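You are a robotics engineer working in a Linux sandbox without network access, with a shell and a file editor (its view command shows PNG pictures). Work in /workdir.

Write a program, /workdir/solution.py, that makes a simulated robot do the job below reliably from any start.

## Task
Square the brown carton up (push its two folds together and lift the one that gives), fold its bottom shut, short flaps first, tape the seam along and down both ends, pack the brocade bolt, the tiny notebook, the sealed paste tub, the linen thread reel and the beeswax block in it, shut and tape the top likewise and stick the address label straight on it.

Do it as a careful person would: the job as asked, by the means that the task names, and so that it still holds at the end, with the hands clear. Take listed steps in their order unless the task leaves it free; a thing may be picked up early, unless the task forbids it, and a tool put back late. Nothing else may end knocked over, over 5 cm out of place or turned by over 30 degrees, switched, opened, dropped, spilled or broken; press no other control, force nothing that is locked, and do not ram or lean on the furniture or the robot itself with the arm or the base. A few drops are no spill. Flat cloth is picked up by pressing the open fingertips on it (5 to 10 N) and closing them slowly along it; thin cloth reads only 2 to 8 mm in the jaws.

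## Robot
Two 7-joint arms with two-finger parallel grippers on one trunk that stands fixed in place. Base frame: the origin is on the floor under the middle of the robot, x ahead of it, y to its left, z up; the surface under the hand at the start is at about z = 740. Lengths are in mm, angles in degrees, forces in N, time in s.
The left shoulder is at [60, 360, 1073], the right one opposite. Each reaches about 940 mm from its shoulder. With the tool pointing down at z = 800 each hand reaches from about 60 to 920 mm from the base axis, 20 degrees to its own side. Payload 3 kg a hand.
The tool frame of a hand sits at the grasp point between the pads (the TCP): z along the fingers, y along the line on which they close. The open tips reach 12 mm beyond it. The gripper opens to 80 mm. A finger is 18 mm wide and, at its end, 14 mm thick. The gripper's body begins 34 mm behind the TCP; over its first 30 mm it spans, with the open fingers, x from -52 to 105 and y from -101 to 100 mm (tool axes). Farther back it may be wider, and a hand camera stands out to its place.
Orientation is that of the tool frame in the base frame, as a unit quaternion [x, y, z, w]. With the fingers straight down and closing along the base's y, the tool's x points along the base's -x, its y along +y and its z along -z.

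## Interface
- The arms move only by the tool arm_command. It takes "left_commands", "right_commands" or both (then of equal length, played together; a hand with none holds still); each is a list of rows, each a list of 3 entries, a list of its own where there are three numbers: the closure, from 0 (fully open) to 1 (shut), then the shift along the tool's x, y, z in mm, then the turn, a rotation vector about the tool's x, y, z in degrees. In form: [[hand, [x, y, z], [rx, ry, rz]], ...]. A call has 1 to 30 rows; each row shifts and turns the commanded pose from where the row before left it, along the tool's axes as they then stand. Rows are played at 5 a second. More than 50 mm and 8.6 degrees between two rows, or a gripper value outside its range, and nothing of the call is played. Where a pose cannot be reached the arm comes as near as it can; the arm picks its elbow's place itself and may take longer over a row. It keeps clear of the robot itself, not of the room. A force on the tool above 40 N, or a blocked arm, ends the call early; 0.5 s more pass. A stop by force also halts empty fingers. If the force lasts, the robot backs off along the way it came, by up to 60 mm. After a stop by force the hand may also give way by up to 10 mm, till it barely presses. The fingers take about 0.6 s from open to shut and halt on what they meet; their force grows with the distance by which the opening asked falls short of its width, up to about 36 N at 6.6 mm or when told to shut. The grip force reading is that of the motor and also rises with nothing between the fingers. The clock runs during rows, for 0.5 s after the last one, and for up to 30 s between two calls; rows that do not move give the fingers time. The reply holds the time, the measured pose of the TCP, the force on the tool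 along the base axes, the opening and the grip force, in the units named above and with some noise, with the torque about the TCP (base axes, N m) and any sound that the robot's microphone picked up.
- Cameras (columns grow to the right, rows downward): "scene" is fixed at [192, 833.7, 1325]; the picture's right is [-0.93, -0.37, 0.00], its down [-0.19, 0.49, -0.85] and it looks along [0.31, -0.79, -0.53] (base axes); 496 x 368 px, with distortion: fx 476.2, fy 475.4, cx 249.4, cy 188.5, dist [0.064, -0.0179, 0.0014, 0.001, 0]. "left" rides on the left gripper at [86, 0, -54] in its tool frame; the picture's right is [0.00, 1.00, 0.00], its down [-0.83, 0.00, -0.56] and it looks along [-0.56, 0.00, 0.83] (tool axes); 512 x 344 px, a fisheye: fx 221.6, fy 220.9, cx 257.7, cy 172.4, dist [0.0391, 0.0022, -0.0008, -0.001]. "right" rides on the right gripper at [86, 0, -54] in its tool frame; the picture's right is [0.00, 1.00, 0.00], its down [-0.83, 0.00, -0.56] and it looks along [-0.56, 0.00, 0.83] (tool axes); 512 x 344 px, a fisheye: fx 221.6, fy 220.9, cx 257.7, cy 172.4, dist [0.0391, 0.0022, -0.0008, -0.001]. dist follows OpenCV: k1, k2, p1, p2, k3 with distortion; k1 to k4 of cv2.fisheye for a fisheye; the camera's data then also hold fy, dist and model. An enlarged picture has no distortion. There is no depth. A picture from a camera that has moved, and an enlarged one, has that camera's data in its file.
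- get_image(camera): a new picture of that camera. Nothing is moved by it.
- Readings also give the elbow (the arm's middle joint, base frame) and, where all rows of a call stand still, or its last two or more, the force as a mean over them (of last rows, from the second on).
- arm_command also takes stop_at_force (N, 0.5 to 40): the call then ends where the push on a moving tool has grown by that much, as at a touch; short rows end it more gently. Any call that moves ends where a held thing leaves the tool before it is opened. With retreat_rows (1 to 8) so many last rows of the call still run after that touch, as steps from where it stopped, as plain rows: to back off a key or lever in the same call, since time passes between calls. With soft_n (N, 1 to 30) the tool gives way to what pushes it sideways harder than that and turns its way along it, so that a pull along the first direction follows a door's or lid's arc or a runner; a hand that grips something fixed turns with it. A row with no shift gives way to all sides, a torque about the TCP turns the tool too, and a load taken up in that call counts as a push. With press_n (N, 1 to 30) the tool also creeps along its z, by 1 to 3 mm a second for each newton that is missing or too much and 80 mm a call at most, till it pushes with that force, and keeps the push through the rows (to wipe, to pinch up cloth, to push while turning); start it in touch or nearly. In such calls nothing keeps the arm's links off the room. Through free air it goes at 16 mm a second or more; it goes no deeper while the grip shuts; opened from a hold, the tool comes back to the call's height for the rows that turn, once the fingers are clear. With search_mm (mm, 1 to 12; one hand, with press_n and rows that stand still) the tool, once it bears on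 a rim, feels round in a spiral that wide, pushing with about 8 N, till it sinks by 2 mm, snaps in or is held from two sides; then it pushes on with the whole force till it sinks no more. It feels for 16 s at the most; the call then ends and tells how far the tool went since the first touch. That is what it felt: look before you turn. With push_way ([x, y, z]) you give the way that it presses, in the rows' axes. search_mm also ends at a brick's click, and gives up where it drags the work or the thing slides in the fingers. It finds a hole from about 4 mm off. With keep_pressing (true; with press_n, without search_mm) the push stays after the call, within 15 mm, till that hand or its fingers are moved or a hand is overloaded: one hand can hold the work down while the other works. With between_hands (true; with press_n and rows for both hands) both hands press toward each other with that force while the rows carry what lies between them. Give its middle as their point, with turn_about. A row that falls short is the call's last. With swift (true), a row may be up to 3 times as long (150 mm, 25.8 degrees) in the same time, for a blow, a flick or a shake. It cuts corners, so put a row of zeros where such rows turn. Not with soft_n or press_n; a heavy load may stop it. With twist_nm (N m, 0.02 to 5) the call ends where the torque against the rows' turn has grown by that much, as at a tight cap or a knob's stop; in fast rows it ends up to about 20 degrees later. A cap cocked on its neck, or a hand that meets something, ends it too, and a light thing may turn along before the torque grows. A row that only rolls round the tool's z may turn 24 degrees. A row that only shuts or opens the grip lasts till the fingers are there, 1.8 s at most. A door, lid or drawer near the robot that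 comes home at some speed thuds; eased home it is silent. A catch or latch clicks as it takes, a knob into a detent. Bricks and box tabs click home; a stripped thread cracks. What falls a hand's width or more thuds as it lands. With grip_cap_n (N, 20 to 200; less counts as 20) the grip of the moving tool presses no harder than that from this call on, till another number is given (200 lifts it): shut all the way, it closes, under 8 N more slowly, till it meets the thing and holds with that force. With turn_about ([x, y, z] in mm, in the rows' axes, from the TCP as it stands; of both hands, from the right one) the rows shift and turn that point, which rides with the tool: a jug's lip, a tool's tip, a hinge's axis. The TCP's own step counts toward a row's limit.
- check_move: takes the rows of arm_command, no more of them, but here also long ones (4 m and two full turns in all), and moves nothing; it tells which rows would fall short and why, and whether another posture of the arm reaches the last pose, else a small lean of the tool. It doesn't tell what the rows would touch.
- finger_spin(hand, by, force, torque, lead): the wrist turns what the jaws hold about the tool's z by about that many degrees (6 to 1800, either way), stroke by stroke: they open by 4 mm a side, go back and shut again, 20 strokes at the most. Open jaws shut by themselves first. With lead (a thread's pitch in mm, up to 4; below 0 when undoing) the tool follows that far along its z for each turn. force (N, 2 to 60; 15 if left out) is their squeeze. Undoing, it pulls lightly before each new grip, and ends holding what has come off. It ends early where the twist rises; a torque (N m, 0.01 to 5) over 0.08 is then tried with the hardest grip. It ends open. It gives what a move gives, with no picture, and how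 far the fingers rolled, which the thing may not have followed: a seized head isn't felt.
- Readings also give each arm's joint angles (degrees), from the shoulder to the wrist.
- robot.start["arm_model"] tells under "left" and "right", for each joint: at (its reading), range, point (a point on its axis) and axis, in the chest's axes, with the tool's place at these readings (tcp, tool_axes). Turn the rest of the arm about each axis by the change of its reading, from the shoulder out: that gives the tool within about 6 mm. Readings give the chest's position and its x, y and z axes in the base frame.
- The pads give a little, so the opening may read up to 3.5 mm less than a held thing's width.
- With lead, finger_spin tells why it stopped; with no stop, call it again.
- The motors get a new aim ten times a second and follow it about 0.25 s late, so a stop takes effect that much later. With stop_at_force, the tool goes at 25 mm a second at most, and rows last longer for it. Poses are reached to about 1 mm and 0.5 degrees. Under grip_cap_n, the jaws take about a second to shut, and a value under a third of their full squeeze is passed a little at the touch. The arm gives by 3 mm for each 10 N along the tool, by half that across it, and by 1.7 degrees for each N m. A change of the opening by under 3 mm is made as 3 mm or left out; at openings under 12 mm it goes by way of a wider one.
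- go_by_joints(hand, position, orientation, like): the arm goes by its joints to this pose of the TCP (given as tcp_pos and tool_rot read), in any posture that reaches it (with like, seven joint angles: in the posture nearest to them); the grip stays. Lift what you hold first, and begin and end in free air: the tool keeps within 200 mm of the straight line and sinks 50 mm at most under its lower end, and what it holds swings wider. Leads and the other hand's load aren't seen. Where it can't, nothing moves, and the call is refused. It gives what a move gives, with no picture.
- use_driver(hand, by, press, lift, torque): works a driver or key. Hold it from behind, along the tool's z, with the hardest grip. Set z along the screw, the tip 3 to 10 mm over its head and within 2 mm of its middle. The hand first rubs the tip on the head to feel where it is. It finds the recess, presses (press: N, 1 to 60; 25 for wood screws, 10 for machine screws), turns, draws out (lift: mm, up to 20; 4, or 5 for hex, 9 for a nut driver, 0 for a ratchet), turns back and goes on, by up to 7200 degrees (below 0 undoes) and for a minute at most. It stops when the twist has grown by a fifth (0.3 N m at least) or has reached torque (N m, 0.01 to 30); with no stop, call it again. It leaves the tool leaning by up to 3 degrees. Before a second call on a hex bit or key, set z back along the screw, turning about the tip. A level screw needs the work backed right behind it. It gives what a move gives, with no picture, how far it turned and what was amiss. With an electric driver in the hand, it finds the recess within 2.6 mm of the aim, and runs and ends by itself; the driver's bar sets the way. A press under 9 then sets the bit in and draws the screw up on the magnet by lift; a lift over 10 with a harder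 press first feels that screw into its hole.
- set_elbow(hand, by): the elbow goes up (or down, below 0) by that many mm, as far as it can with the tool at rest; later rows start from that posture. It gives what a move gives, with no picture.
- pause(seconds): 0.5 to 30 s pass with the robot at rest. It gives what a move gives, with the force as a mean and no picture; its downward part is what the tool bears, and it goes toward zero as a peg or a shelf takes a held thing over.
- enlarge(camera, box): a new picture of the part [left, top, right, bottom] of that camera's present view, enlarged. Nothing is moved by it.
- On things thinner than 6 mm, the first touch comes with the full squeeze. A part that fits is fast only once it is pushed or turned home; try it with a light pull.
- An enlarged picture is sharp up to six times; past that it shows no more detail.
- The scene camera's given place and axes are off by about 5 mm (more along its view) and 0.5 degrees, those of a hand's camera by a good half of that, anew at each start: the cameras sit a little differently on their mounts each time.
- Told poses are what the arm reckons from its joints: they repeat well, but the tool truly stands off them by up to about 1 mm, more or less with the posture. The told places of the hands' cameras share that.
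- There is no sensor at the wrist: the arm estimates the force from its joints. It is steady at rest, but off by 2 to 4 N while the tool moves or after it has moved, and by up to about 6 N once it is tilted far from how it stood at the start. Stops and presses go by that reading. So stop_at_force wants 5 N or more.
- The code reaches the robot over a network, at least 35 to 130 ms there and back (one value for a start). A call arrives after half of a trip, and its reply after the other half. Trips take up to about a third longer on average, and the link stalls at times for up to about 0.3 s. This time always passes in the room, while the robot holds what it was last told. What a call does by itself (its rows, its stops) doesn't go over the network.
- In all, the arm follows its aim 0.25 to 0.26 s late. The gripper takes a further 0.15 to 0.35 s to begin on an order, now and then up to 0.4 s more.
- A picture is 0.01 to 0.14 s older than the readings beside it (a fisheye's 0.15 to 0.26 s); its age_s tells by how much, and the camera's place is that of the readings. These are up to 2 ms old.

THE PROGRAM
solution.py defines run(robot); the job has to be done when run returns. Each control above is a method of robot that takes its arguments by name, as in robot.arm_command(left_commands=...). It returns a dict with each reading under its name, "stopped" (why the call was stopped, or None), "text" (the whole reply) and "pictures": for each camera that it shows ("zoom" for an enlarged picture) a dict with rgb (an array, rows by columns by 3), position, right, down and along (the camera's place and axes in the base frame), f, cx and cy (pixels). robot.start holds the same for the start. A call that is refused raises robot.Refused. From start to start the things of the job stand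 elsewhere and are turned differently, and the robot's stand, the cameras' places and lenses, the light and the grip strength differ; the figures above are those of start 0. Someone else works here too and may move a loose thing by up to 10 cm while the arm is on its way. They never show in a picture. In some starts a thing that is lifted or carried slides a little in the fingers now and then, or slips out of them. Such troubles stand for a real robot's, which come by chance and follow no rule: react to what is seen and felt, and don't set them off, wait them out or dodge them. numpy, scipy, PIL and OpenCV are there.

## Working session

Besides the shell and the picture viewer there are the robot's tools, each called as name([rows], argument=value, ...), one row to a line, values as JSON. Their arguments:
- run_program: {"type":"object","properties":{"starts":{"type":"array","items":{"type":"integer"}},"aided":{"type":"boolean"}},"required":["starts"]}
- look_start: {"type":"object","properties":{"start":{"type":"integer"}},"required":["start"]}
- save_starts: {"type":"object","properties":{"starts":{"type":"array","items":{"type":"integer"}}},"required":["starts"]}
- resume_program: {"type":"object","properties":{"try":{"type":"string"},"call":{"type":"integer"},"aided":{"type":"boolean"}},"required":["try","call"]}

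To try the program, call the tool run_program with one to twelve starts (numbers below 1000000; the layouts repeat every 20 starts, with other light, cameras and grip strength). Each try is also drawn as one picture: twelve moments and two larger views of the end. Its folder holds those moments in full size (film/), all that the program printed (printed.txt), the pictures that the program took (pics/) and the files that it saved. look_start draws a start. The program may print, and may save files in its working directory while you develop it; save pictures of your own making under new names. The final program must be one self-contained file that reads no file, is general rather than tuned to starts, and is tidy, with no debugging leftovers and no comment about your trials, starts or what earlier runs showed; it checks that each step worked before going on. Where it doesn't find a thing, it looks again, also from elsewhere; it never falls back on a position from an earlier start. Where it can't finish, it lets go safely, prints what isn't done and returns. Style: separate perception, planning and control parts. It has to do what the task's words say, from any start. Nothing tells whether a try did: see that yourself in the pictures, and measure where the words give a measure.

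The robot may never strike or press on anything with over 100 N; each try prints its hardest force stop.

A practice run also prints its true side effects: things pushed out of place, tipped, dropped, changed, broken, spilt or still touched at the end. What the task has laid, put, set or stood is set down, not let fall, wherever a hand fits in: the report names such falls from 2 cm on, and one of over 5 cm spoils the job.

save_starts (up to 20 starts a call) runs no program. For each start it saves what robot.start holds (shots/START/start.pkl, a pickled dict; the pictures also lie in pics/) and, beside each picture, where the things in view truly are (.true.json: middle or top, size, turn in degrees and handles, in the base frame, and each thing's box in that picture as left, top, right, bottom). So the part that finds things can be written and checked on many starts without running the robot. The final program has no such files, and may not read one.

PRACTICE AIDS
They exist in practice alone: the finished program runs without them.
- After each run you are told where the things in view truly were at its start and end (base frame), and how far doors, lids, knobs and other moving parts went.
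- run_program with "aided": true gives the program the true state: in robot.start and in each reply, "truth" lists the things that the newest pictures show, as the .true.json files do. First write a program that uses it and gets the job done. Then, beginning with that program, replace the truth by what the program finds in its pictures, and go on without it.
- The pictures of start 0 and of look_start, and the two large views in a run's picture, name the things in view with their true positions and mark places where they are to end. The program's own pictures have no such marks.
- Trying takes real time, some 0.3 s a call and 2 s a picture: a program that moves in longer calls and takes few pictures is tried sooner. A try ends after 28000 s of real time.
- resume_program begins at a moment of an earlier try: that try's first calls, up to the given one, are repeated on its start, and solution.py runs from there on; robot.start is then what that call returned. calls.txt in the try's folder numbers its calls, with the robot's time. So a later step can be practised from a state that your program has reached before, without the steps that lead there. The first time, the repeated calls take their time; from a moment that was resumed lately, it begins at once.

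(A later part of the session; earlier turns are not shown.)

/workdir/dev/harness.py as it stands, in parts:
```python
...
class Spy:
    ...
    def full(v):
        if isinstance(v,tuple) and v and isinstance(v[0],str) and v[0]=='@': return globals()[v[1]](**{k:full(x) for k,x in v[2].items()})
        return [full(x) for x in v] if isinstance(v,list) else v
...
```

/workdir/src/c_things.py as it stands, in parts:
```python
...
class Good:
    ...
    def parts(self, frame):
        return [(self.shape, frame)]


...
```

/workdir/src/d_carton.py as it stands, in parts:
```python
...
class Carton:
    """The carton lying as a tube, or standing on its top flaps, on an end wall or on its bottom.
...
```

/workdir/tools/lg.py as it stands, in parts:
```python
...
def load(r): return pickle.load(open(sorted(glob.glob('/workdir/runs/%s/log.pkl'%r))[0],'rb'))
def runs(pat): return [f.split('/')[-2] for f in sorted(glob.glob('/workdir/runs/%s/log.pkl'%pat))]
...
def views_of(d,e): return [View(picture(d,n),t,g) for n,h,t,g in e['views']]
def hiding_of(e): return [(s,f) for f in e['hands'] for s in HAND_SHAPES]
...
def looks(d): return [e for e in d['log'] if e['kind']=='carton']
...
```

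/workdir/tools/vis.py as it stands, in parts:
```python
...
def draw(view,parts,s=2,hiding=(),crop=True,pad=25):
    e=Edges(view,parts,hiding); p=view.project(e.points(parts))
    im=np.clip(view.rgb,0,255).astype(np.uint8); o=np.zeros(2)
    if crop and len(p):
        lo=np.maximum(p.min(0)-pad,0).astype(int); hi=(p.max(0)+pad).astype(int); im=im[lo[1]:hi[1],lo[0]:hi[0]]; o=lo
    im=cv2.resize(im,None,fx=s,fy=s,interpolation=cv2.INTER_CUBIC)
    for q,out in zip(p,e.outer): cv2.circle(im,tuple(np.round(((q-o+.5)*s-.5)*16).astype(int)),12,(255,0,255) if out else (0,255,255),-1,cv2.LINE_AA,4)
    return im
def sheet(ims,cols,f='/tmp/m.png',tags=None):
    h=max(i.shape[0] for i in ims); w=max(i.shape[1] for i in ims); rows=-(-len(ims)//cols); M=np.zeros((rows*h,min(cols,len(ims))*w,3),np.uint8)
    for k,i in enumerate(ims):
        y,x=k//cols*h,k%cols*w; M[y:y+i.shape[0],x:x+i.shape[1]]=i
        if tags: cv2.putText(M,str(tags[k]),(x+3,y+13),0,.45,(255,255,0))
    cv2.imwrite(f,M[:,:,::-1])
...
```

```bash
cd /workdir; cat src/c_things.py src/d_carton.py
```

```text
# =============================================================================
# Perception: the things of the job
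# =============================================================================

HALF_LENGTH, HALF_WIDTH, HALF_HEIGHT = 110.0, 75.0, 50.5    # the carton inside
BOARD, FLAP = 3.0, 75.0                                     # its card's thickness, its flaps' length
LONG_HINGE, SHORT_HINGE = 51.5, 47.5                        # the flaps' hinges, from the walls' middle


def card_like(rgb):
    return likeness(rgb, -0.1, 0.225, 0.045, 0.055)


def carton_parts(frame, shear, bottom, top):
    """The carton's walls and flaps. `frame` is at its middle, x along its length, z toward its top.

    `shear` is the angle between the wall at -y and the end walls. `bottom` and `top` each hold the
    angles, inward from straight, of the flaps at -y, +x, +y and -x.
    """
    run = vec(cosd(shear), sind(shear), 0) * HALF_WIDTH
    length = vec(HALF_LENGTH, 0, 0)
    parts = []
    for i, (middle, yaw) in enumerate(((-run, 0), (length, shear), (run, 180), (-length, shear + 180))):
        half, hinge = (HALF_WIDTH, SHORT_HINGE) if i % 2 else (HALF_LENGTH, LONG_HINGE)
        wall = frame @ pose(middle, rz(yaw))
        parts.append((block(-half, half, -BOARD, 0, -HALF_HEIGHT, HALF_HEIGHT), wall))
        flap = block(BOARD - half, half - BOARD, -BOARD / 2, BOARD / 2, 0, FLAP)
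        parts.append((flap, wall @ pose((0, -BOARD / 2, hinge), rx(-top[i]))))
        parts.append((flap, wall @ pose((0, -BOARD / 2, -hinge), ry(180) @ rx(-bottom[i]))))
    return parts


def lying_carton(values):
    """The carton as a tube on its front wall, from that wall's x, y and yaw and the shear angle."""
    x, y, yaw, shear = values[:4]
    middle = pose((x, y, TABLE_Z), rz(yaw)) @ pose((HALF_WIDTH * cosd(shear), 0, BOARD + HALF_WIDTH * sind(shear)))
    return carton_parts(middle @ turned(rx(90)), shear, np.zeros(4), np.zeros(4))


def find_flat_carton(views):
    """Fit of lying_carton to the flat carton, wherever it lies, or None."""
    top = TopView(views, TABLE_Z + 8, cell=4.0)
    x, y, yaw, score = top.scan(card_like(top.rgb), oblong(185, 125, 75), 290, np.arange(-150, -29, 3), 16, 1)[0]
    if score < 0.3:
        return None
    return fit(views, lying_carton, (x, y, yaw, 2), (20, 20, 10, 0), (8, 5, 3, 2), brown=True)


def trim_cameras(views, hands, carton):
    """Where each hand's camera truly sits on its mount, from several views of the flat carton."""
    names = sorted(set(hands))

    def trims(values):
        return {name: pose(values[4 + 6 * i:7 + 6 * i], from_rotvec(values[7 + 6 * i:10 + 6 * i]))
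                for i, name in enumerate(names)}

    def cameras(values):
        trim = trims(values)
        return [view.told @ trim[hand] for view, hand in zip(views, hands)]

    found = fit(views, lying_carton, [*carton] + [0] * 6 * len(names),
                [20, 20, 10, 0] + [3, 3, 3, 0.4, 0.4, 0.4] * len(names), (8, 5, 3, 2, 2, 1.5),
                brown=True, cameras=cameras)
    return trims(found.values), replace(found, values=found.values[:4])


BOARD_Z = TABLE_Z + 6                   # top of the boards that the goods and the gun lie on
GUN_Z = 775.0                           # middle of the gun as it lies
LABEL_Z = 821.0                         # the label on its feeder
LABEL_HALF = (50.0, 38.0)
GUN_SHAPES = ((block(-153, -23, -29, -7, -15, 15), pose()),
              (drum(53.5, -24, 24), pose((35, 9, 0))),
              (drum(12, -26, 26), pose((141, -50.5, 0))))


def level(x, y, z, yaw):
    return pose((x, y, z), rz(yaw))


def gun_parts(frame):
    return [(shape, frame @ place) for shape, place in GUN_SHAPES]


def find_gun(views, middle=(650, -330), reach=(400, 380)):
    """The frame of the tape gun as it lies (x from its handle to its roller), or None."""
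    top = TopView(views, GUN_Z + 20, middle, reach)
    core, handle = disc(37, 35, 9), oblong(65, 11, -88, -18)
    red = np.clip((-greenness(top.rgb) - 0.22) * 10, 0, 1)
    x, y, yaw, score = top.scan(red, lambda a, b: np.minimum(core(a, b), handle(a, b)), 160,
                                   np.arange(-180, 180, 4), count=1)[0]
    found = fit(views, lambda v: gun_parts(level(*v)), (x, y, GUN_Z, yaw), (10, 10, 0, 6), (6, 4, 3, 2, 2))
    return level(*found.values) if score > 0.25 and found.support > 0.4 else None


def label_parts(frame):
    return [(block(-LABEL_HALF[0], LABEL_HALF[0], -LABEL_HALF[1], LABEL_HALF[1], -0.2, 0.2, 5.0), frame)]


def whiteness(rgb):
    return np.log(rgb.min(-1) + 10)


def find_label(views, near, reach=170):
    """The frame of the label (x along its length) in the plane of the frame `near`, or None."""
    height, yaw = near[2, 3], yaw_of(near)
    top = TopView(views, height, near[:2, 3], (reach, reach), 2.0)
    x, y, yaw, score = top.scan(whiteness(top.rgb), oblong(*LABEL_HALF), 64, yaw + np.arange(-45, 46, 3), 6, 1)[0]
    found = fit(views, lambda v: label_parts(level(*v)), (x, y, height, yaw), (8, 8, 0, 5), (5, 3, 2, 2))
    return level(*found.values) if score > 0.3 and found.support > 0.6 else None


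@dataclass(frozen=True)
class Good:
    name: str
    size: tuple         # along its x (the longer side), y and z, as it lies
    shape: Prism        # the part of it that has a clear outline from above
    look: object        # colours -> values that are about 1 on this good's top and 0 around it

    @property
    def round(self):
        return self.size[0] == self.size[1]

    def parts(self, frame):
        return [(self.shape, frame)]


def bolt_like(rgb):
    return np.clip(-np.log(rgb[..., 2] / 100 + 0.05) - 0.4, 0, 1) * (brownness(rgb) > -0.03)


def notebook_like(rgb):
    return np.clip(-brownness(rgb) / 0.12 - 0.2, 0, 1)


def tub_like(rgb):
    return np.clip(np.log(rgb[..., 1] / 100 + 0.1), -0.3, 0.8) * (brownness(rgb) < 0.11) + np.clip(
        (greenness(rgb) - 0.08) * 10, 0, 1)


def reel_like(rgb):
    return np.clip(np.log(rgb[..., 0] / 100 + 0.1) + 1, 0, 2) * likeness(rgb, -0.09, 0.21, 0.1, 0.11)


def wax_like(rgb):
    return np.clip((brownness(rgb) - 0.25) * 10, 0, 1) * (greenness(rgb) > -0.22)


BOLT = Good("brocade bolt", (150, 46, 24), block(-73, 73, -21.5, 21.5, -7, 7, 4.0), bolt_like)
NOTEBOOK = Good("tiny notebook", (78, 54, 18), block(-38.5, 38.5, -26.5, 26.5, -9, 9, 4.0), notebook_like)
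TUB = Good("sealed paste tub", (48, 48, 38), drum(19.5, 18.5, 19, 3.0), tub_like)
REEL = Good("linen thread reel", (36, 36, 38), drum(18, 17.5, 19, 3.0), reel_like)
WAX = Good("beeswax block", (50, 34, 20), block(-24.5, 24.5, -16.5, 16.5, -9.5, 9.5, 4.0), wax_like)


def find_good(views, good, middle, reach, others=()):
    """The frame at the middle of a good that lies within `reach` of `middle`, or None."""
    length, width, height = good.size
    top = TopView(views, BOARD_Z + height, middle, reach, 2.0)
    outline = disc(length / 2) if good.round else oblong(length / 2, width / 2)
    yaws = [0] if good.round else np.arange(-90, 90, 4)
    feature = top.morph(good.look(top.rgb) * top.seen, cv2.MORPH_CLOSE, 0 if good is REEL else 13)
    feature = top.morph(feature, cv2.MORPH_TOPHAT, width / 2 + 12)
    best, merit = None, 0.0
    for x, y, yaw, score in top.scan(feature, outline, math.hypot(length, width) / 2, yaws, 7, 5):
        if score < 0.3 or any(norm(other[:2, 3] - (x, y)) < 28 for other in others):
            continue
        found = fit(views, lambda v: good.parts(level(*v)), (x, y, BOARD_Z + height / 2, yaw),
                    (6, 6, 0, 0 if good.round else 8), (5, 4, 3, 2, 2))
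        if found.support > 0.55 and score * found.support ** 2 > merit:
            best, merit = level(*found.values), score * found.support ** 2
    return best


def find_goods(views, board):
    """The frames of the goods on and around their board, by name; the plainest are looked for first."""
    frames = {}
    for good in (NOTEBOOK, WAX, TUB, BOLT, REEL):
        frame = find_good(views, good, board[:2, 3], (250, 250), frames.values())
        if frame is not None:
            frames[good.name] = frame
    return frames


@dataclass
class Table:
    front: float        # x of its front edge
    across: np.ndarray  # values of y, and for each the x at which the leaflet or the wall begins
    back: np.ndarray

    def open_to(self, y):
        return np.interp(y, self.across, self.back)


def find_table(views):
    top = TopView(views, TABLE_Z, (700, 0), (540, 480))
    green = top.morph(top.seen & (greenness(top.rgb) > 0.027), cv2.MORPH_OPEN, 10) > 0
    if green.any(0).mean() < 0.6:
        return None
    x, y = top.points[:, 0, 0], top.points[0, :, 1]
    front = float(np.percentile(x[green.argmax(0)][green.any(0)], 30))
    back = np.where(green, x[:, None], 0).max(0)
    back = np.where(back > front + 380, back, x[-1])
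    return Table(front, y, minimum_filter1d(median_filter(back, 15), 15))


GOODS_BOARD_HALF = (170.0, 110.0)


def find_goods_board(views):
    """The frame on top of the goods' board, with x along its length, or None."""
    top = TopView(views, BOARD_Z, (650, 350), (420, 360), 4.0)
    wood = np.clip((0.02 - greenness(top.rgb)) * 14, 0, 1) * (1 - card_like(top.rgb))
    x, y, yaw, score = top.scan(wood, oblong(*GOODS_BOARD_HALF), 205, np.arange(-90, 90, 3), 12)[0]
    half_x, half_y = GOODS_BOARD_HALF
    found = fit(views, lambda v: [(block(-half_x, half_x, -half_y, half_y, -6, 0), level(*v))],
                (x, y, BOARD_Z, yaw), (10, 10, 0, 5), (5, 3, 2), brown=True)
    return level(*found.values) if score > 0.25 else None


# =============================================================================
# Perception: following the carton through its states
# =============================================================================

HAND_SHAPES = (block(-33, 33, -103, 103, -108, -32), drum(55, -330, -108), block(-11, 11, -56, 56, -34, 14),
               block(20, 112, -18, 18, -100, -44))
SHUT = 90.0
LYING, BOTTOM_UP, ON_END, UPRIGHT = 0.0, 126.5, HALF_LENGTH + BOARD, 52.5   # standing: its middle's height
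SHEAR, LONG_FLAPS, SHORT_FLAPS = 3, (4, 6), (5, 7)                          # places among a carton's values


@dataclass
class Carton:
    """The carton lying as a tube, or standing on its top flaps, on an end wall or on its bottom.

    The values are x, y, yaw, the shear angle, and the angles of the upper (on end: the far) flaps.
    `loose` maps the place of each angle that is not known well to the values it may have.
    """
    stance: float
    values: np.ndarray
    loose: dict = field(default_factory=dict)

    @property
    def site(self):
        return level(self.values[0], self.values[1], TABLE_Z, self.values[2])

    @property
    def shear(self):
        return self.values[SHEAR]

    @property
    def middle(self):
        if self.stance == LYING:
            return apply(self.site, (HALF_WIDTH * cosd(self.shear), 0, HALF_WIDTH * sind(self.shear)))
        return apply(self.site, (0, 0, self.stance))

    def flaps(self, places):
        return self.values[list(places)]

    def parts(self, values):
        if self.stance == LYING:
            return lying_carton(values)
        x, y, yaw, shear = values[:4]
        frame = level(x, y, TABLE_Z + self.stance, yaw)
        if self.stance == ON_END:
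            frame = frame @ turned(rx(90 - shear) @ ry(90))
        return carton_parts(frame, shear, np.full(4, SHUT if self.stance == UPRIGHT else 0.0), values[4:])

    def moved(self, site, stance=None):
        values = vec(site[0, 3], site[1, 3], yaw_of(site), *self.values[3:])
        return Carton(self.stance if stance is None else stance, values, self.loose)

    def bent(self, places, angle, lowest=None, highest=None):
        """The carton with these angles changed; with a range given, they may be anywhere in it."""
        values, loose = self.values.copy(), dict(self.loose)
        values[list(places)] = angle
        if lowest is not None:
            loose.update({place: np.arange(lowest, highest + 1, 5.0) for place in places})
        return Carton(self.stance, values, loose)


def evidence(views, parts, hiding, only=None):
    """How much the pictures speak for the model's edges (or for those of the parts `only`)."""
    total = 0.0
    for view in views:
        edges = Edges(view, parts, hiding)
        offset, strength = edges.search(view.project(edges.points(parts)), 4, brown=True)
        vote = np.minimum(strength / 0.15, 1) * np.exp(-(offset / 2.5) ** 2) - np.where(edges.outer, 0.5, 0.3)
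        total += vote.sum() if only is None else vote[np.isin(edges.part, only)].sum()
    return total


def likely_places(views, model, values, hiding, count=3):
    """The model's values, shifted and turned to where its outline best parts card from surroundings."""
    shifts = np.mgrid[-132:133:6, -132:133:6, 0:1].reshape(3, -1).T
    cards = [cv2.GaussianBlur(card_like(view.smooth), (0, 0), 1.5) for view in views]
    ranked = []
    for turn in range(-36, 37, 6):
        trial = np.array(values, float)
        trial[2] += turn
        parts, score = model(trial), np.zeros(len(shifts))
        for view, card in zip(views, cards):
            edges = Edges(view, parts, hiding)
            points, outward = edges.points(parts)[edges.outer][::2], edges.outward[edges.outer][::2]
            if len(points):
                pixels = view.project(points + shifts[:, None])
                inside, outside = (cv2.remap(card, np.float32(pixels + outward * k), None, cv2.INTER_LINEAR)
                                   for k in (-4, 4))
                score += ((inside - outside) * view.shows(pixels)).sum(1)
        trial[:2] += shifts[score.argmax(), :2]
        ranked.append((score.max(), trial))
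    return [trial for _, trial in sorted(ranked, key=lambda item: -item[0])[:count]]


def follow_carton(views, guesses, hiding=(), enough=0.7):
    """The carton and its fit, beginning at each guess, and searching around them if it is not there."""
    def settle(guess, values):
        spread = vec(15, 15, 8, 2, *[0 if guess.stance == LYING else 3] * 4)
        spread[list(guess.loose)] = 10
        values = fit(views, guess.parts, values, spread, (9, 6, 4), hiding, brown=True).values
        for place, angles in guess.loose.items():
            trials = [np.concatenate([values[:place], [angle], values[place + 1:]]) for angle in angles]
            only = None if place == SHEAR else [3 * (place - 4) + 1]
            values = max(trials, key=lambda trial: evidence(views, guess.parts(trial), hiding, only))
        found = fit(views, guess.parts, values, spread, (6, 4, 3, 2, 2), hiding, brown=True)
        return Carton(guess.stance, found.values), found

    results = []
    for guess in guesses:
        results.append(settle(guess, guess.values))
        if results[-1][1].support >= enough:
            return results[-1]
    results += [settle(guess, place) for guess in guesses
                for place in likely_places(views, guess.parts, guess.values, hiding)]
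    return max(results, key=lambda result: result[1].support * min(result[1].count, 100))
```

```bash
cd /workdir; cat src/f_site.py; cat dev/harness.py dev/truth.py build.py tools/lg.py tools/dry.py dev/kin.py
```

```text
# =============================================================================
# Planning: where the carton is to stand, and how to take each good
# =============================================================================

HAND_HULL = np.array(
    [(x, y, z) for x in (-26, 26) for y in (-101, -50, 0, 50, 101) for z in (-34, -108)]
    + [(x, y, z) for x, z in ((96, -47), (108, -65), (-52, -44), (-52, -80)) for y in (-16, 16)]
    + [(50 * cosd(a), 50 * sind(a), z) for a in range(0, 360, 60) for z in (-150, -200, -250)])
GUN_HULL = np.array([(x, y, z) for z in (-29, 29) for x, y in (
    (-153, -29), (-153, -7), (-19, 9), (-3, 47), (35, 63), (73, 47), (89, 9), (153, -50))])


@dataclass
class Room:
    """What stands around the carton."""
    table: Table
    goods_board: np.ndarray
    gun: np.ndarray

    def clearance(self, points):
        """The least distance of the points from the leaflet, the boards, their loads and the robot's column."""
        x, y, z = points[:, 0], points[:, 1], points[:, 2] - TABLE_Z
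        least = np.minimum((self.table.open_to(y) - x) * cosd(24) + z * sind(24), np.hypot(x, y) - 55)
        half_x, half_y = GOODS_BOARD_HALF
        for frame, solids in ((self.goods_board, ((oblong(half_x, half_y), 6), (oblong(half_x - 18, half_y - 18), 44))),
                              (self.gun, ((oblong(170, 145, 1, -75.5), 6), (oblong(65, 11, -88, -18), 50),
                                          (oblong(35, 26, 120, -36), 64), (disc(54, 35, 9), 64),
                                          (oblong(72, 59, 12, -154), 82)))):
            local = apply(inverse(frame), points)
            for outline, top in solids:
                beside, above = outline(local[:, 0], local[:, 1]), z - top
                inside = np.minimum(np.maximum(beside, above), 0)
                least = np.minimum(least, np.hypot(np.maximum(beside, 0), np.maximum(above, 0)) + inside)
        return float(least.min())


FOOTPRINT = np.array([(OUTER_LENGTH * a, OUTER_WIDTH * b, 0) for a in np.linspace(-1, 1, 9)
                      for b in np.linspace(-1, 1, 5) if abs(a) == 1 or abs(b) == 1])


def swept_points():
    """Groups of points, in the site's frame, that the carton, the hands and the gun will pass."""
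    site = pose()
    rolls = [roll.hand(side, roll.carton(crosswise(site), crosswise(site), share), push, rise)
             for roll in (TIP_OVER, SET_UPRIGHT) for side in (1, -1) for share in (0, 1)
             for push, rise in ((4, 0), (-28, 0), (-50, 20))]
    guns = [taping(site, UPRIGHT, x, -TAIL, pitch)
            for x, pitch in ((135, FAR_PITCH), (-130, NEAR_PITCH), (-140, CUT_PITCHES[-1]))]
    label = on_label(LABEL_ON_LID, 5, 18)
    return (FOOTPRINT, np.vstack([apply(hand, HAND_HULL) for hand in rolls]), apply(label, HAND_HULL),
            np.vstack([apply(gun, GUN_HULL) for gun in guns] + [apply(gun @ GUN_GRIP, HAND_HULL) for gun in guns]))


def off_open_carton(site, hand):
    """How far the low parts of a hand stay from the upright carton with its long flaps spread."""
    points = apply(inverse(site) @ hand, HAND_HULL)
    points = points[points[:, 2] < UPRIGHT + LONG_HINGE + 40]
    return oblong(OUTER_LENGTH, OUTER_WIDTH + FLAP)(points[:, 0], points[:, 1]).min()


def choose_grip(stow, frame, site):
    """The (hand, width, clearance) that keeps clear of the carton, suits the wrist and turns least."""
    def cost(option):
        hand, _, clearance = option
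        bearing = wrap(yaw_of(hand), 100)
        return (max(0, 25 - clearance) * 10 + max(0, abs(bearing - 100) - 135) * 20
                + abs(bearing - wrap(yaw_of(site @ stow.release), 100)))

    return min(((hand, width, off_open_carton(site, hand)) for hand, width in stow.grips(frame)), key=cost)


def choose_site(room, goods):
    """The site where both arms reach all they must and there is the most room."""
    groups = swept_points()

    def cost(site):
        x, y = site[:2, 3]
        gaps = [room.clearance(apply(site, points)) for points in groups]
        gaps += [choose_grip(stow, goods[stow.good.name], site)[2] for stow in STOWAGES if stow.good.name in goods]
        return (((x - 510) / 25) ** 2 + ((y - 80) / 25) ** 2 + (max(0, room.table.front + 135 - x) / 8) ** 2
                + sum((max(0, 20 - gap) / 3) ** 2 for gap in gaps))

    nearest = max(440, room.table.front + 100)
    return min((level(x, y, TABLE_Z, np.interp(x, (440, 480, 525, 580), (4, 0, 0, -10)))
                for x in np.arange(nearest, max(601, nearest + 1), 8)
                for y in np.arange(np.interp(x, (440, 490, 540, 600), (45, 0, -30, 40)), 171, 8)), key=cost)


def choose_stand(room, site):
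    """Where the carton is first stood, crosswise, before it is turned onto its site."""
    def cost(stand):
        shift = norm(stand[:2, 3] - site[:2, 3])
        return shift / 10 + max(0, 20 - room.clearance(apply(stand, FOOTPRINT)))

    return min((level(site[0, 3], site[1, 3] + dy, TABLE_Z, -90) for dy in range(-100, 101, 10)), key=cost)


# ---- dev harness ----
import pickle,time,traceback,base64,zlib
CHEAT=True; RESUME=None; ONLY=None; EXTRA=True#OPT
LOG=[]; STATES={}
class Spy:
    def __init__(s,r,n): s.r=r; s.Refused=r.Refused; s.start=r.start; s.n=n; s.truth={}; s.note(r.start)
    def note(s,r):
        tr=r.get('truth') or []
        if isinstance(tr,dict): tr=tr.get('things',tr)
        for t in tr: s.truth[t['name']]=dict(t,n=s.n)
        return tr
    def __getattr__(s,name):
        def f(**k):
            s.n+=1; r=getattr(s.r,name)(**k); tr=s.note(r)
            e=dict(kind='call',n=s.n,name=name,truth=tr,opts={a:b for a,b in k.items() if 'commands' not in a},rows={a:len(b) for a,b in k.items() if 'commands' in a},
                   r={a:b for a,b in r.items() if a not in('pictures','truth','text')},heard=[l for l in r['text'].split('\n') if l.strip() and (l.split(':')[0] not in r or l.startswith('heard')) and not l.startswith('truth')])
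            e['pics']={c:dict(p,rgb=cv2.imencode('.png',np.asarray(p['rgb'],np.uint8))[1].tobytes()) for c,p in (r.get('pictures') or {}).items()}
            for p in (r.get('pictures') or {}).values(): p['n']=s.n
            LOG.append(e); return r
        return f
    def fresh(s,n): return [t for t in s.truth.values() if t['n']>=n]
_play=Arms.play
def play(s,rows,options):
    try: return _play(s,rows,options)
    finally:
        if LOG and LOG[-1]['kind']=='call': LOG[-1]['aim']={h:p[-1] for h,p in rows.items()}
Arms.play=play
_views=Eyes.views
def views(s,shots):
    vs=_views(s,shots)
    for v,(h,p) in zip(vs,shots): v.src=(p.get('n'),h,s.trims.get(h),s.gains[h])
    return vs
Eyes.views=views
def say(*a): print('  #%d'%SPY.n,*a); LOG.append(dict(kind='say',n=SPY.n,text=' '.join(map(str,a))))
_follow=follow_carton
def follow_carton(vs,guesses,hiding=(),**k):
    t0=time.process_time(); c,f=_follow(vs,guesses,hiding,**k); dt=time.process_time()-t0
    tc=true_carton(SPY.fresh(min(v.src[0] for v in vs)),guesses) if SPY.truth else None
    LOG.append(dict(kind='carton',n=SPY.n,views=[v.src for v in vs],guesses=[vars(g) for g in guesses],hands=[f_ for _,f_ in hiding[::len(HAND_SHAPES)]],got=vars(c),support=f.support,count=f.count,dt=dt,true=tc and (tc[0],vars(tc[1]),tc[2])))
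    if tc:
        d=np.zeros(8); d[tc[2]]=(c.values-tc[1].values)[tc[2]]
        bad=c.stance!=tc[1].stance or f.support<=.55 or np.abs(d[:2]).max()>3 or abs(d[2])>1.5 or abs(d[3])>3 or np.abs(d[4:]).max()>12
        if tc[0]>4: say('carton in no known state, rms %.0f'%tc[0])
        elif bad:
            if not CHEAT: say('carton off',np.round(d).astype(int),'%.2f'%f.support)
            if CHEAT: return tc[1],Fit(tc[1].values,1,200)
    return c,f
def _spied(fn,name_of,dyaw_of,per):
    def g(vs,*a,**k):
        t0=time.process_time(); F=fn(vs,*a,**k); dt=time.process_time()-t0; name=name_of(a); t=SPY.truth.get(name)
        if t and t['n']<min(v.src[0] for v in vs): t=None
        LOG.append(dict(kind='thing',n=SPY.n,name=name,views=[v.src for v in vs],args=[x.name if isinstance(x,Good) else list(x) if hasattr(x,'mapping') else x for x in a],got=F,true=t,dt=dt))
        if t:
            T_=tframe(t,dyaw_of(name)); rd='tub' in name or 'reel' in name
            e=None if F is None else np.append(F[:3,3]-T_[:3,3],0 if rd else wrap(yaw_of(F)-yaw_of(T_),0,per))
            if e is None or np.abs(e).max()>4.5:
                if len(vs)==1: say(name,'off',e if e is None else np.round(e).astype(int))
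                if CHEAT: return level(*t['centre'],wrap(yaw_of(T_),0,per))
        return F
    return g
find_gun=_spied(find_gun,lambda a:'red tape gun',lambda n:0,360)
find_label=_spied(find_label,lambda a:'address label',lambda n:90,180)
find_good=_spied(find_good,lambda a:a[0].name,lambda n:0 if 'wax' in n else 90,180)
def dump(job):
    st={k:v for k,v in vars(job).items() if k not in('arms','eyes')}
    def plain(v):
        if isinstance(v,(Carton,Room,Table)): return ('@',type(v).__name__,{k:plain(x) for k,x in vars(v).items()})
        return [plain(x) for x in v] if isinstance(v,list) else v
    return pickle.dumps(dict(job={k:plain(v) for k,v in st.items()},arms={k:v for k,v in vars(job.arms).items() if k not in('robot','reading')},eyes={k:v for k,v in vars(job.eyes).items() if k!='arms'}))
def undump(job,b):
    def full(v):
        if isinstance(v,tuple) and v and isinstance(v[0],str) and v[0]=='@': return globals()[v[1]](**{k:full(x) for k,x in v[2].items()})
        return [full(x) for x in v] if isinstance(v,list) else v
    d=pickle.loads(b); vars(job).update({k:full(v) for k,v in d['job'].items()}); vars(job.arms).update(d['arms']); vars(job.eyes).update(d['eyes'])
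def scene_zoom(job,P,half):
    if not hasattr(SPY.r,'get_image'): return
    c=SPY.__dict__.get('cam') or SPY.__dict__.setdefault('cam',job.arms.call('get_image',camera='scene')['pictures']['scene'])
    u,v=View(dict(c,model=None)).project(P); r=half*c['f']/norm(P-c['position'])
    job.arms.call('enlarge',camera='scene',box=[int(max(0,u-r)),int(max(0,v-r*.75)),int(min(496,u+r)),int(min(368,v+r*.75))])
def save(): pickle.dump(dict(log=LOG,states=STATES),open('log.pkl','wb'))
_withdraw=Job.withdraw
def withdraw(s):
    LOG.append(dict(kind='say',n=SPY.n,text='withdraw')); print('   (call %d)'%SPY.n)
    if EXTRA: s.arms.call('get_image',camera='scene')
    _withdraw(s)
Job.withdraw=withdraw
def run(robot):
    global SPY
    SPY=Spy(robot,RESUME[0] if RESUME else 0); job=Job(SPY); t0=time.time(); first=0; marks=[]
    if RESUME: first=RESUME[1]; undump(job,zlib.decompress(base64.b85decode(RESUME[2])))
    try:
        if 'experiment' in globals(): experiment(job); return
        for i,(name,step) in list(enumerate(job.steps()))[first:ONLY]:
            STATES[i]=(SPY.n,dump(job)); LOG.append(dict(kind='say',n=SPY.n,text='STEP %d %s'%(i,name)))
            ok=job.attempt(name,step)
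            if EXTRA and ('tape' in name or 'label' in name or 'reel' in name): scene_zoom(job,job.guesses[0].middle,190)
            save()
            if not ok: print('FAILED step',i,name); break
        else: STATES[i+1]=(SPY.n,dump(job)); print('all steps done')
    except Exception: print(traceback.format_exc()[-700:])
    finally: save(); print('clock %.0f real %.0f'%(job.arms.reading['clock'],time.time()-t0))
# ---- dev: truth helpers ----
from scipy.optimize import least_squares
np.set_printoptions(precision=1,suppress=True,linewidth=200)
def true_carton(truth,guesses):
    obs=[]
    for t in truth:
        n=t['name']
        if not n.startswith('brown carton') or 'centre' not in t: continue
        lg='left' not in n and 'right' not in n
        if 'flap' in n: obs.append((t['pivot'],[1,2,7,8] if lg else [4,5,10,11],t))
        else: obs.append((t['centre'],[0,6] if lg else [3,9],t))
    if len(obs)<3: return None
    P=np.array([o[0] for o in obs]); best=None
    for g in guesses:
        def pts(v):
            ps=g.parts(np.concatenate([v,g.values[4:]]))
            return np.array([apply(f,(0,-1.5,0)) if i%3==0 else f[:3,3] for i,(s,f) in enumerate(ps)])
        for dx,dy,ds in [(0,0,0)]+[(a,b,c) for c in ((0,-40,-75) if g.stance==LYING else (0,)) for a in (0,-70,70) for b in (0,-70,70)]:
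            v=g.values[:4]+(dx,dy,0,ds)
            for it in range(3):
                Q=pts(v); idx=[min(o[1],key=lambda i:norm(Q[i]-p)) for o,p in zip(obs,P)]
                v=least_squares(lambda w:np.concatenate([(pts(w)[idx]-P).ravel(),(w-g.values[:4])*.01]),v,max_nfev=6).x
            rms=np.sqrt(((pts(v)[idx]-P)**2).sum(1).mean())
            if best is None or rms<best[0]:
                val=np.concatenate([v,g.values[4:]]); known=[0,1,2,3]
                for i,o in zip(idx,obs):
                    if i%3==1 and g.stance!=LYING: val[4+i//3]=o[2]['now']; known.append(4+i//3)
                best=(rms,Carton(g.stance,val),known)
            if best[0]<3: return best
    return best
def tframe(t,dyaw=0): return level(*t['centre'],t['yaw']+dyaw)
#!/usr/bin/env python3
"""./build.py final | [nocheat] [noextra] [only=N] [resume=RUNDIR:STEP] [x=dev/exp.py]"""
import sys,glob,pickle,base64,zlib
a=sys.argv[1:]; o=dict(x.split('=') for x in a if '=' in x)
src=''.join(open(f).read() for f in sorted(glob.glob('/workdir/src/*.py')))
if 'final' not in a:
    h=open('/workdir/dev/harness.py').read(); R=None
    if 'resume' in o:
        d,i=o['resume'].split(':'); d=glob.glob('/workdir/runs/'+d+'*')[0]; n,b=pickle.load(open(d+'/log.pkl','rb'))['states'][int(i)]
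        R=(n,int(i),base64.b85encode(zlib.compress(b)).decode()); print('resume',d.split('/')[-1],'call',n)
    h=h.replace('CHEAT=True; RESUME=None; ONLY=None; EXTRA=True#OPT','CHEAT=%r; RESUME=%r; ONLY=%s; EXTRA=%r'%('nocheat' not in a,R,o.get('only'),'noextra' not in a))
    src+=open('/workdir/dev/truth.py').read()+h+(open(o['x']).read() if 'x' in o else '')
compile(src,'solution.py','exec'); open('/workdir/solution.py','w').write(src)
"""log tools: exec(open('tools/lg.py').read()) or python3 tools/lg.py RUN FIRST LAST"""
import sys,pickle,glob,time
exec(''.join(open(f).read() for f in sorted(glob.glob('/workdir/src/*.py'))))
exec(open('/workdir/dev/truth.py').read())
_v=open('/workdir/tools/vis.py').read(); exec(_v[_v.index('def draw'):_v.index('def surveys')])
def load(r): return pickle.load(open(sorted(glob.glob('/workdir/runs/%s/log.pkl'%r))[0],'rb'))
def runs(pat): return [f.split('/')[-2] for f in sorted(glob.glob('/workdir/runs/%s/log.pkl'%pat))]
def calls(d): return {e['n']:e for e in d['log'] if e['kind']=='call'}
def picture(d,n):
    p=dict(list(calls(d)[n]['pics'].values())[0]); p['rgb']=cv2.imdecode(np.frombuffer(p['rgb'],np.uint8),1); return p
def views_of(d,e): return [View(picture(d,n),t,g) for n,h,t,g in e['views']]
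def hiding_of(e): return [(s,f) for f in e['hands'] for s in HAND_SHAPES]
def P(r,h): return pose(r[h+'_tcp_pos'],Rotation.from_quat(r[h+'_tool_rot']).as_matrix())
def I(v): return ' '.join('%d'%round(x) for x in v)
def show(d,a,b,hands=HANDS,joints=True,torque=False):
    for e in d['log']:
        if not a<=e['n']<=b: continue
        if e['kind']=='say': print('   ',e['text'])
        if e['kind']=='call' and e['name'] not in('get_image','enlarge'):
            r=e['r']; o='#%d t%.0f'%(e['n'],r['clock'])
            for h in hands:
                if h+'_commands' not in e['rows'] and e['name']=='arm_command': continue
                o+=' |%s %s'%(h[0].upper(),I(r[h+'_tcp_pos']))
                if h in e.get('aim',{}): o+=' e(%s;%.0f)'%(I(P(r,h)[:3,3]-e['aim'][h][:3,3]),gap(P(r,h),e['aim'][h])[1])
                o+=' F(%s) o%.1f'%(I(r[h+'_force']),r[h+'_opening'])
                if torque: o+=' M(%.2f %.2f %.2f)'%tuple(r[h+'_torque'])
                if joints: o+=' q[%s]'%I(r[h+'_joint angles'])
            print(o,' / '.join(e['heard'])[:110])
def pics(d,ns,cols=3,s=1):
    sheet([cv2.resize(picture(d,n)['rgb'],None,fx=s,fy=s,interpolation=cv2.INTER_AREA if s<1 else cv2.INTER_CUBIC) for n in ns],cols,tags=ns)
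if __name__=='__main__' and len(sys.argv)>3 and sys.argv[0].endswith('lg.py'):
    f=''.join(sys.argv[4:]); show(load(sys.argv[1]),int(sys.argv[2]),int(sys.argv[3]),[h for h in HANDS if h[0] in f] or HANDS,'q' in f,'m' in f)
def ang(d,*ns):
    c=calls(d)
    for n in ns:
        T={t['name']:t for t in c[n]['truth']}
        print('  @%d'%n,' '.join('%s=%.0f'%(''.join(w[0] for w in k.split()[2:4]),t['now']) for k,t in sorted(T.items()) if 'now' in t),[(I(t['centre']),t['yaw'],t['tilt']) for k,t in T.items() if k=='brown carton'])
def things(d,n,keys,F=np.eye(4)):
    print('  @%d'%n,' | '.join('%s %s y%d t%d'%(t['name'].split()[-1],I(apply(inverse(F),t['centre'])),t['yaw'],t['tilt']) for t in calls(d)[n]['truth'] if any(k in t['name'] for k in keys) and 'yaw' in t and 'centre' in t))
def looks(d): return [e for e in d['log'] if e['kind']=='carton']
def state(d,i):
    return pickle.loads(d['states'][i][1])
def reading(d,n):
    c=calls(d)
    while 'right_tcp_pos' not in c[n]['r']: n-=1
    return c[n]['r']
"""kinematic dry run of the control code with faked perception"""
import sys,pickle,glob,traceback
exec(''.join(open(f).read() for f in sorted(glob.glob('/workdir/src/*.py'))))
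n=sys.argv[1] if len(sys.argv)>1 else '100'
d=pickle.load(open('/workdir/runs/051_start%s/views.pkl'%n,'rb')); tr=d['truth']
class Fake:
    class Refused(Exception): pass
    def __init__(s):
        s.start=d['start']; s.P={h:pose(s.start[h+'_tcp_pos'],Rotation.from_quat(s.start[h+'_tool_rot']).as_matrix()) for h in HANDS}; s.o=dict.fromkeys(HANDS,80.); s.t=0; s.n=0; s.np=0; s.k={h:[v['pic'] for v in d['log'] if v['hand']==h] for h in HANDS}; s.trace=[]
    def rep(s,**k):
        s.n+=1; r=dict(text='heard: rip',stopped=None,clock=s.t,**k)
        for h in HANDS: r.update({h+'_tcp_pos':s.P[h][:3,3],h+'_tool_rot':Rotation.from_matrix(s.P[h][:3,:3]).as_quat(),h+'_force':[0,0,15.],h+'_torque':[0,0,0.],h+'_opening':s.o[h],h+'_grasp_force':0})
        return r
    def arm_command(s,left_commands=None,right_commands=None,**k):
        if left_commands and right_commands: assert len(left_commands)==len(right_commands)
        for h,rows in (('left',left_commands),('right',right_commands)):
            for c,p,w in rows or []:
                assert 0<=c<=1 and norm(p)<=50 and norm(w)<=8.6 and len(rows)<=30,(c,p,w)
                s.P[h]=s.P[h]@pose(p,from_rotvec(w)); s.o[h]=80*(1-c)
        s.t+=.2*len(left_commands or right_commands)+.6; return s.rep()
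    def pause(s,seconds): s.t+=seconds; return s.rep()
    def check_move(s,**k): return dict(s.rep(),text='every row is in reach')
    def get_image(s,camera): s.np+=1; L=s.k[camera]; return s.rep(pictures={camera:L.pop(0) if len(L)>1 else L[0]})
    def __getattr__(s,name): return lambda **k: s.rep()
def require(c,m): pass
def follow_carton(v,g,h=(),**k): return Carton(g[0].stance,g[0].values),Fit(None,1,200)
def tframe(t,dy=0): return level(*t['centre'],t['yaw']+dy)
find_good=lambda v,g,*a,**k: tframe(tr[g.name],0 if g is WAX else 90)
find_gun=lambda *a,**k: tframe(tr['red tape gun'])
find_label=lambda v,near,*a,**k: near
r=Fake(); job=Job(r)
for name,step in job.steps():
    step(); print('%-28s t=%.0f calls %d pics %d'%(name,r.t,r.n,r.np),{h:round(b) for h,b in job.arms.bearing.items()})
print(job.site[:2,3],yaw_of(job.site))

class Arm:
    def __init__(s,start,h):
        m=start['arm_model'][h]; C=T(start['chest position'],np.array(start['chest axes']).T)
        s.q0=np.array(m['at']); s.lo,s.hi=np.array(m['range']).T
        s.p=ap(C,m['point']); s.a=np.array(m['axis'])@C[:3,:3].T; s.a/=np.linalg.norm(s.a,axis=1)[:,None]
        R=Rot.from_matrix(np.array(m['tool_axes']).T).as_matrix()
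        s.T0=C@T(m['tcp'],R)
        s.K=np.array([[[0,-a[2],a[1]],[a[2],0,-a[0]],[-a[1],a[0],0]] for a in s.a]); s.K2=s.K@s.K
    def fk(s,q):
        d=np.radians(q-s.q0); Rs=np.eye(3)+np.sin(d)[:,None,None]*s.K+(1-np.cos(d))[:,None,None]*s.K2
        R=np.eye(3); t=np.zeros(3); P=np.zeros((7,3)); A=np.zeros((7,3))
        for i in range(7):
            P[i]=R@s.p[i]+t; A[i]=R@s.a[i]; t=t+R@(s.p[i]-Rs[i]@s.p[i]); R=R@Rs[i]
        return T(t,R)@s.T0,P,A
    def ik(s,G,q,it=25,pull=.05):
        q=np.array(q,float); mid=(s.lo+s.hi)/2; half=(s.hi-s.lo)/2
        for k in range(it):
            M,P,A=s.fk(q)
            e=np.concatenate([(G[:3,3]-M[:3,3])/300,Rot.from_matrix(G[:3,:3]@M[:3,:3].T).as_rotvec()])
            if k>3 and np.abs(e).max()<1e-3: break
            J=np.vstack([np.cross(A,M[:3,3]-P).T/300,A.T])
            x=(q-mid)/half; w=1/(1+ (np.abs(x)/.9)**12*3)
            Jw=J*w; Ji=(Jw.T@np.linalg.inv(Jw@Jw.T+1e-4*np.eye(6)))*w[:,None]
            n=-pull*x**5*(k<3)*3; dq=Ji@(e-J@n)+n
            q=np.clip(q+np.degrees(dq/max(1,np.abs(dq).max()/.25)),s.lo,s.hi)
        M,P,A=s.fk(q)
        return q,np.linalg.norm(G[:3,3]-M[:3,3])+5*np.linalg.norm(rvec(G[:3,:3]@M[:3,:3].T))
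    def follow(s,q,way):
        """worst error and least margin to the joint limits along poses"""
        A=s.fk(np.array(q,float))[0]; err=0; mar=(999,0)
        for B in way:
            n=nsteps(A,B,50,10)
            for i in range(1,n+1):
                q,e=s.ik(lerp(A,B,i/n),q); err=max(err,e); m=np.minimum(q-s.lo,s.hi-q); mar=min(mar,(m.min(),int(m.argmin())+1))
            A=B
        return q,err,mar
```

```bash
cd /workdir; cat tools/vis.py; nproc; free -g; cat > /tmp/a.py <<'E'
exec(open('/workdir/tools/lg.py').read())
for r in runs('053_*'):
    d=load(r); print(r)
    for e in looks(d):
        if not e['true']: print('  ',e['n'],'no truth'); continue
        rms,t,known=e['true']; dd=np.full(8,np.nan); dd[known]=(e['got']['values']-t['values'])[known]
        print('  %3d st%3d/%3d nv%d sup %.2f n%3d dt%.1f rms%.1f'%(e['n'],e['got']['stance'],t['stance'],len(e['views']),e['support'],e['count'],e['dt'],rms),' '.join('%4.1f'%x for x in dd[:4]),'|',' '.join('%3.0f'%x for x in dd[4:]),'|',' '.join('%3.0f'%x for x in t['values'][3:]))
    if r>'053_start11': break
E
python3 /tmp/a.py
```

```text
import sys,pickle,glob,time
exec(''.join(open(f).read() for f in sorted(glob.glob('/workdir/src/[a-f]_*.py'))))
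np.set_printoptions(precision=1,suppress=True,linewidth=200)
def draw(view,parts,s=2,hiding=(),crop=True,pad=25):
    e=Edges(view,parts,hiding); p=view.project(e.points(parts))
    im=np.clip(view.rgb,0,255).astype(np.uint8); o=np.zeros(2)
    if crop and len(p):
        lo=np.maximum(p.min(0)-pad,0).astype(int); hi=(p.max(0)+pad).astype(int); im=im[lo[1]:hi[1],lo[0]:hi[0]]; o=lo
    im=cv2.resize(im,None,fx=s,fy=s,interpolation=cv2.INTER_CUBIC)
    for q,out in zip(p,e.outer): cv2.circle(im,tuple(np.round(((q-o+.5)*s-.5)*16).astype(int)),12,(255,0,255) if out else (0,255,255),-1,cv2.LINE_AA,4)
    return im
def sheet(ims,cols,f='/tmp/m.png',tags=None):
    h=max(i.shape[0] for i in ims); w=max(i.shape[1] for i in ims); rows=-(-len(ims)//cols); M=np.zeros((rows*h,min(cols,len(ims))*w,3),np.uint8)
    for k,i in enumerate(ims):
        y,x=k//cols*h,k%cols*w; M[y:y+i.shape[0],x:x+i.shape[1]]=i
        if tags: cv2.putText(M,str(tags[k]),(x+3,y+13),0,.45,(255,255,0))
    cv2.imwrite(f,M[:,:,::-1])
def surveys(): return {int(f.split('start')[1].split('/')[0]):pickle.load(open(f,'rb')) for f in sorted(glob.glob('/workdir/runs/051_*/views.pkl'))}
def calibrated(d):
    """views of a survey dump, balanced and trimmed"""
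    g={v['hand']:colour_gains(View(v['pic'])) for v in d['log'][:2]}
    L=[v for v in d['log'] if v['tag']!='side']; vs=[View(v['pic'],None,g[v['hand']]) for v in L]
    f=find_flat_carton(vs[:2]); tr,f2=trim_cameras(vs,[v['hand'] for v in L],f.values)
    return [View(v['pic'],tr[v['hand']],g[v['hand']]) for v in d['log']],f,f2,tr,g
def err(F,t,dyaw=0,per=180):
    return None if F is None else np.append(F[:2,3]-t['centre'][:2],wrap(yaw_of(F)-t['yaw']-dyaw,0,per))
def calibrated_true(d):
    g={v['hand']:colour_gains(View(v['pic'])) for v in d['log'][:2]}; c=d['truth']['brown carton']
    L=[v for v in d['log'] if v['tag']!='side']; vs=[View(v['pic'],None,g[v['hand']]) for v in L]
    tr,f2=trim_cameras(vs,[v['hand'] for v in L],[*c['centre'][:2],c['yaw'],2])
    return [View(v['pic'],tr[v['hand']],g[v['hand']]) for v in d['log']]
def tf(t,dyaw=0): return level(*t['centre'],t['yaw']+dyaw)
2
               total        used        free      shared  buff/cache   available
Mem:               3           0           3           0           0           3
Swap:              0           0           0
053_start0
   20 st  0/  0 nv2 sup 0.97 n107 dt0.2 rms0.9 -0.6  0.1  0.2 -0.4 | nan nan nan nan |   2   0   0   0   0
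   32 st  0/  0 nv2 sup 0.84 n189 dt0.7 rms1.1 -0.6 -0.2 -0.0  0.1 | nan nan nan nan |  85   0   0   0   0
   41 st126/126 nv2 sup 0.87 n274 dt0.5 rms1.0 -0.3 -0.5  0.1  0.4 |  -1  -0   1  -0 |  91   0  -0   0  -0
   49 st126/126 nv2 sup 0.83 n241 dt0.5 rms1.0  0.5  0.4 -0.3 -1.4 |   0  -0   2   2 |  82  -0  -0   0  -0
   56 st126/126 nv2 sup 0.86 n235 dt1.6 rms0.9 -0.3  0.1  0.1 -0.2 |  -1   4   1   2 |  87  -0 101   0 100
   63 st126/126 nv2 sup 0.85 n164 dt1.9 rms0.9 -1.3 -1.2  0.4 -0.7 |   2   7   1  12 |  87  46  97  52  89
   95 st126/126 nv2 sup 0.71 n195 dt1.1 rms1.0 -0.2 -0.4 -0.2 -1.6 | -17   7 -17  10 |  87  90  97  90  91
  106 st113/113 nv2 sup 0.83 n265 dt0.2 rms0.9 -0.4  0.1  0.0 -0.1 |  -0 nan  -0   0 |  87  90  97  90  91
  115 st 52/ 52 nv2 sup 0.91 n195 dt1.6 rms1.0 -1.4  0.1  0.1  0.7 |   2   0  -0   0 |  92   0   0   1   0
  122 st 52/ 52 nv2 sup 0.84 n236 dt1.8 rms0.9 -1.9 -0.3  0.2  0.3 |  -1   0   1   1 |  93 -88   0 -89   0
  133 st 52/ 52 nv1 sup 0.79 n117 dt0.1 rms0.9 -1.9 -0.3  0.2  0.2 |  -1   1   0   0 |  93 -88   0 -89   0
  152 st 52/ 52 nv1 sup 0.81 n 98 dt0.1 rms0.9 -1.2 -0.5  0.2  0.0 |  -1   1  -0   0 |  93 -88   0 -89   0
  162 st 52/ 52 nv1 sup 0.86 n119 dt0.1 rms0.9 -1.0 -0.6  0.1 -0.2 |  -1   1  -1   0 |  93 -88   0 -89   0
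  172 st 52/ 52 nv1 sup 0.79 n 98 dt0.1 rms0.9 -1.1 -0.7  0.2 -0.1 |  -1   1  -1   1 |  93 -88   0 -89   0
  182 st 52/ 52 nv1 sup 0.92 n120 dt0.1 rms0.9 -1.3 -0.8  0.1 -0.1 |  -1   1  -0   0 |  93 -88   0 -89   0
  190 st 52/ 52 nv2 sup 0.63 n214 dt6.8 rms0.8 -0.9 -0.0  0.1  0.2 |  -2   4   0   4 |  92 -87  94 -89  90
  198 st 52/ 52 nv2 sup 0.84 n189 dt2.0 rms1.1 -0.7 -0.4  0.3 -0.2 |   2   3   3   3 |  92  27  93  27  90
  207 st 52/ 52 nv2 sup 0.86 n181 dt1.1 rms0.8 -1.0 -0.2  0.4  0.0 |   2   3   3   2 |  92  31  93  27  90
  233 st 52/ 52 nv2 sup 0.86 n177 dt1.2 rms1.0 -0.7 -0.1  0.2 -0.5 |  -5   3   0   2 |  92  90  93  90  91
053_start11
   20 st  0/  0 nv2 sup 0.94 n108 dt0.2 rms0.9 -0.1  0.3  0.1 -0.5 | nan nan nan nan |   2   0   0   0   0
   32 st  0/  0 nv2 sup 0.88 n259 dt0.7 rms1.2 -0.9 -1.5 -0.2  0.0 | nan nan nan nan |  85   0   0   0   0
   41 st126/126 nv2 sup 0.86 n274 dt0.5 rms0.8 -0.7 -0.7  0.1  0.1 |  -1  -0   0   0 |  91   0  -0   0   0
   49 st126/126 nv2 sup 0.93 n242 dt0.4 rms0.9 -0.7  0.4  0.0  0.2 |   2   0   1  -1 |  82  -0  -0   0   0
   56 st126/126 nv2 sup 0.87 n246 dt1.5 rms0.9 -1.4  0.1 -0.3  0.3 |  -1   2   2   1 |  87  -0 102   0 101
   63 st126/126 nv2 sup 0.72 n163 dt1.9 rms1.0 -3.5 -1.7 -0.8 -0.9 |   4   7   2  12 |  87  45  97  52  91
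   71 st126/126 nv2 sup 0.64 n169 dt4.9 rms0.9 -3.2 -1.9 -0.4 -0.9 |  23  -0   2   1 |  88  47  97  52  90
  103 st126/126 nv2 sup 0.68 n193 dt5.3 rms1.0 -1.3 -0.6  0.3 -0.4 | -17  -0 -16  -1 |  88  90  97  90  91
  114 st113/113 nv2 sup 0.65 n249 dt2.9 rms1.1 -0.3 -0.4 -0.6 -0.1 |  -0 nan   1   0 |  87  90  97  90  91
  123 st 52/ 52 nv2 sup 0.90 n194 dt1.6 rms0.9 -1.2 -0.4  0.2  1.2 |   2  -0  -1  -2 |  93   0   0   1   0
  130 st 52/ 52 nv2 sup 0.80 n226 dt1.7 rms0.8 -0.7 -0.5 -0.1 -0.1 |  -1   1  -3  -3 |  92 -89   0 -88   0
053_start14
   20 st  0/  0 nv2 sup 0.90 n109 dt0.2 rms0.9  0.1  0.9 -0.1 -0.4 | nan nan nan nan |   2   0   0   0   0
   32 st  0/  0 nv2 sup 0.80 n317 dt0.7 rms1.1 -0.0  0.6  0.0  0.0 | nan nan nan nan |  86   0   0   0   0
   41 st126/126 nv2 sup 0.82 n252 dt0.4 rms0.9  0.5  0.6 -0.4  0.5 |  -2  -0   1   1 |  91   0  -0   0   1
   49 st126/126 nv2 sup 0.85 n227 dt0.4 rms0.9  0.6  1.3  0.4 -1.2 |   2   3   1  -1 |  84  -0  -0   0   1
   56 st126/126 nv2 sup 0.85 n246 dt1.6 rms1.0  0.2  0.9  0.4 -0.3 |   0   2   1   2 |  87  -0 102   0 101
   63 st126/126 nv2 sup 0.74 n167 dt2.0 rms0.9 -1.6 -0.4  0.3 -1.4 |  23   7   2   7 |  88  47  97  51  96
   82 st126/126 nv2 sup 0.25 n233 dt4.8 rms55.3 56.7 117.3 -9.7  3.7 | -16 nan nan nan |  84  42  97  90  96
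   85 st126/126 nv2 sup 0.08 n207 dt4.9 rms55.3 14.7 99.7  9.7  3.6 |  32 nan nan nan |  84  42  97  90  96
   88 st126/126 nv2 sup 0.11 n224 dt4.8 rms53.9 -23.0 107.9 54.2 -11.3 |  34 nan nan nan |  99  42  97  90  96
   94 st126/126 nv2 sup 0.13 n197 dt5.2 rms53.7 56.3 122.8 -6.2 -0.8 |  28 nan nan nan |  88  41  97  90  96
   97 st126/126 nv2 sup 0.15 n249 dt5.0 rms53.7  7.5 103.1 17.2 -0.1 |  -4 nan nan nan |  88  41  97  90  96
  100 st126/126 nv2 sup 0.12 n172 dt4.9 rms54.5 -24.0 107.1 50.5 -12.7 |  73 nan nan nan | 100   2  97  90  96
```

```bash
cd /workdir; cat > /tmp/a.py <<'E'
exec(open('/workdir/tools/lg.py').read())
ims=[];tags=[]
for r,n in (('053_start0',95),('053_start11',71),('053_start11',103),('053_start0',190)):
    d=load(r); e=[e for e in looks(d) if e['n']==n][0]
    c=Carton(**e['got'])
    for v in views_of(d,e):
        ims.append(draw(v,c.parts(c.values),2,hiding_of(e))); tags.append('%s %d'%(r[-3:],n))
sheet(ims,4,tags=tags)
E
python3 /tmp/a.py
```

```text
(no output)
```

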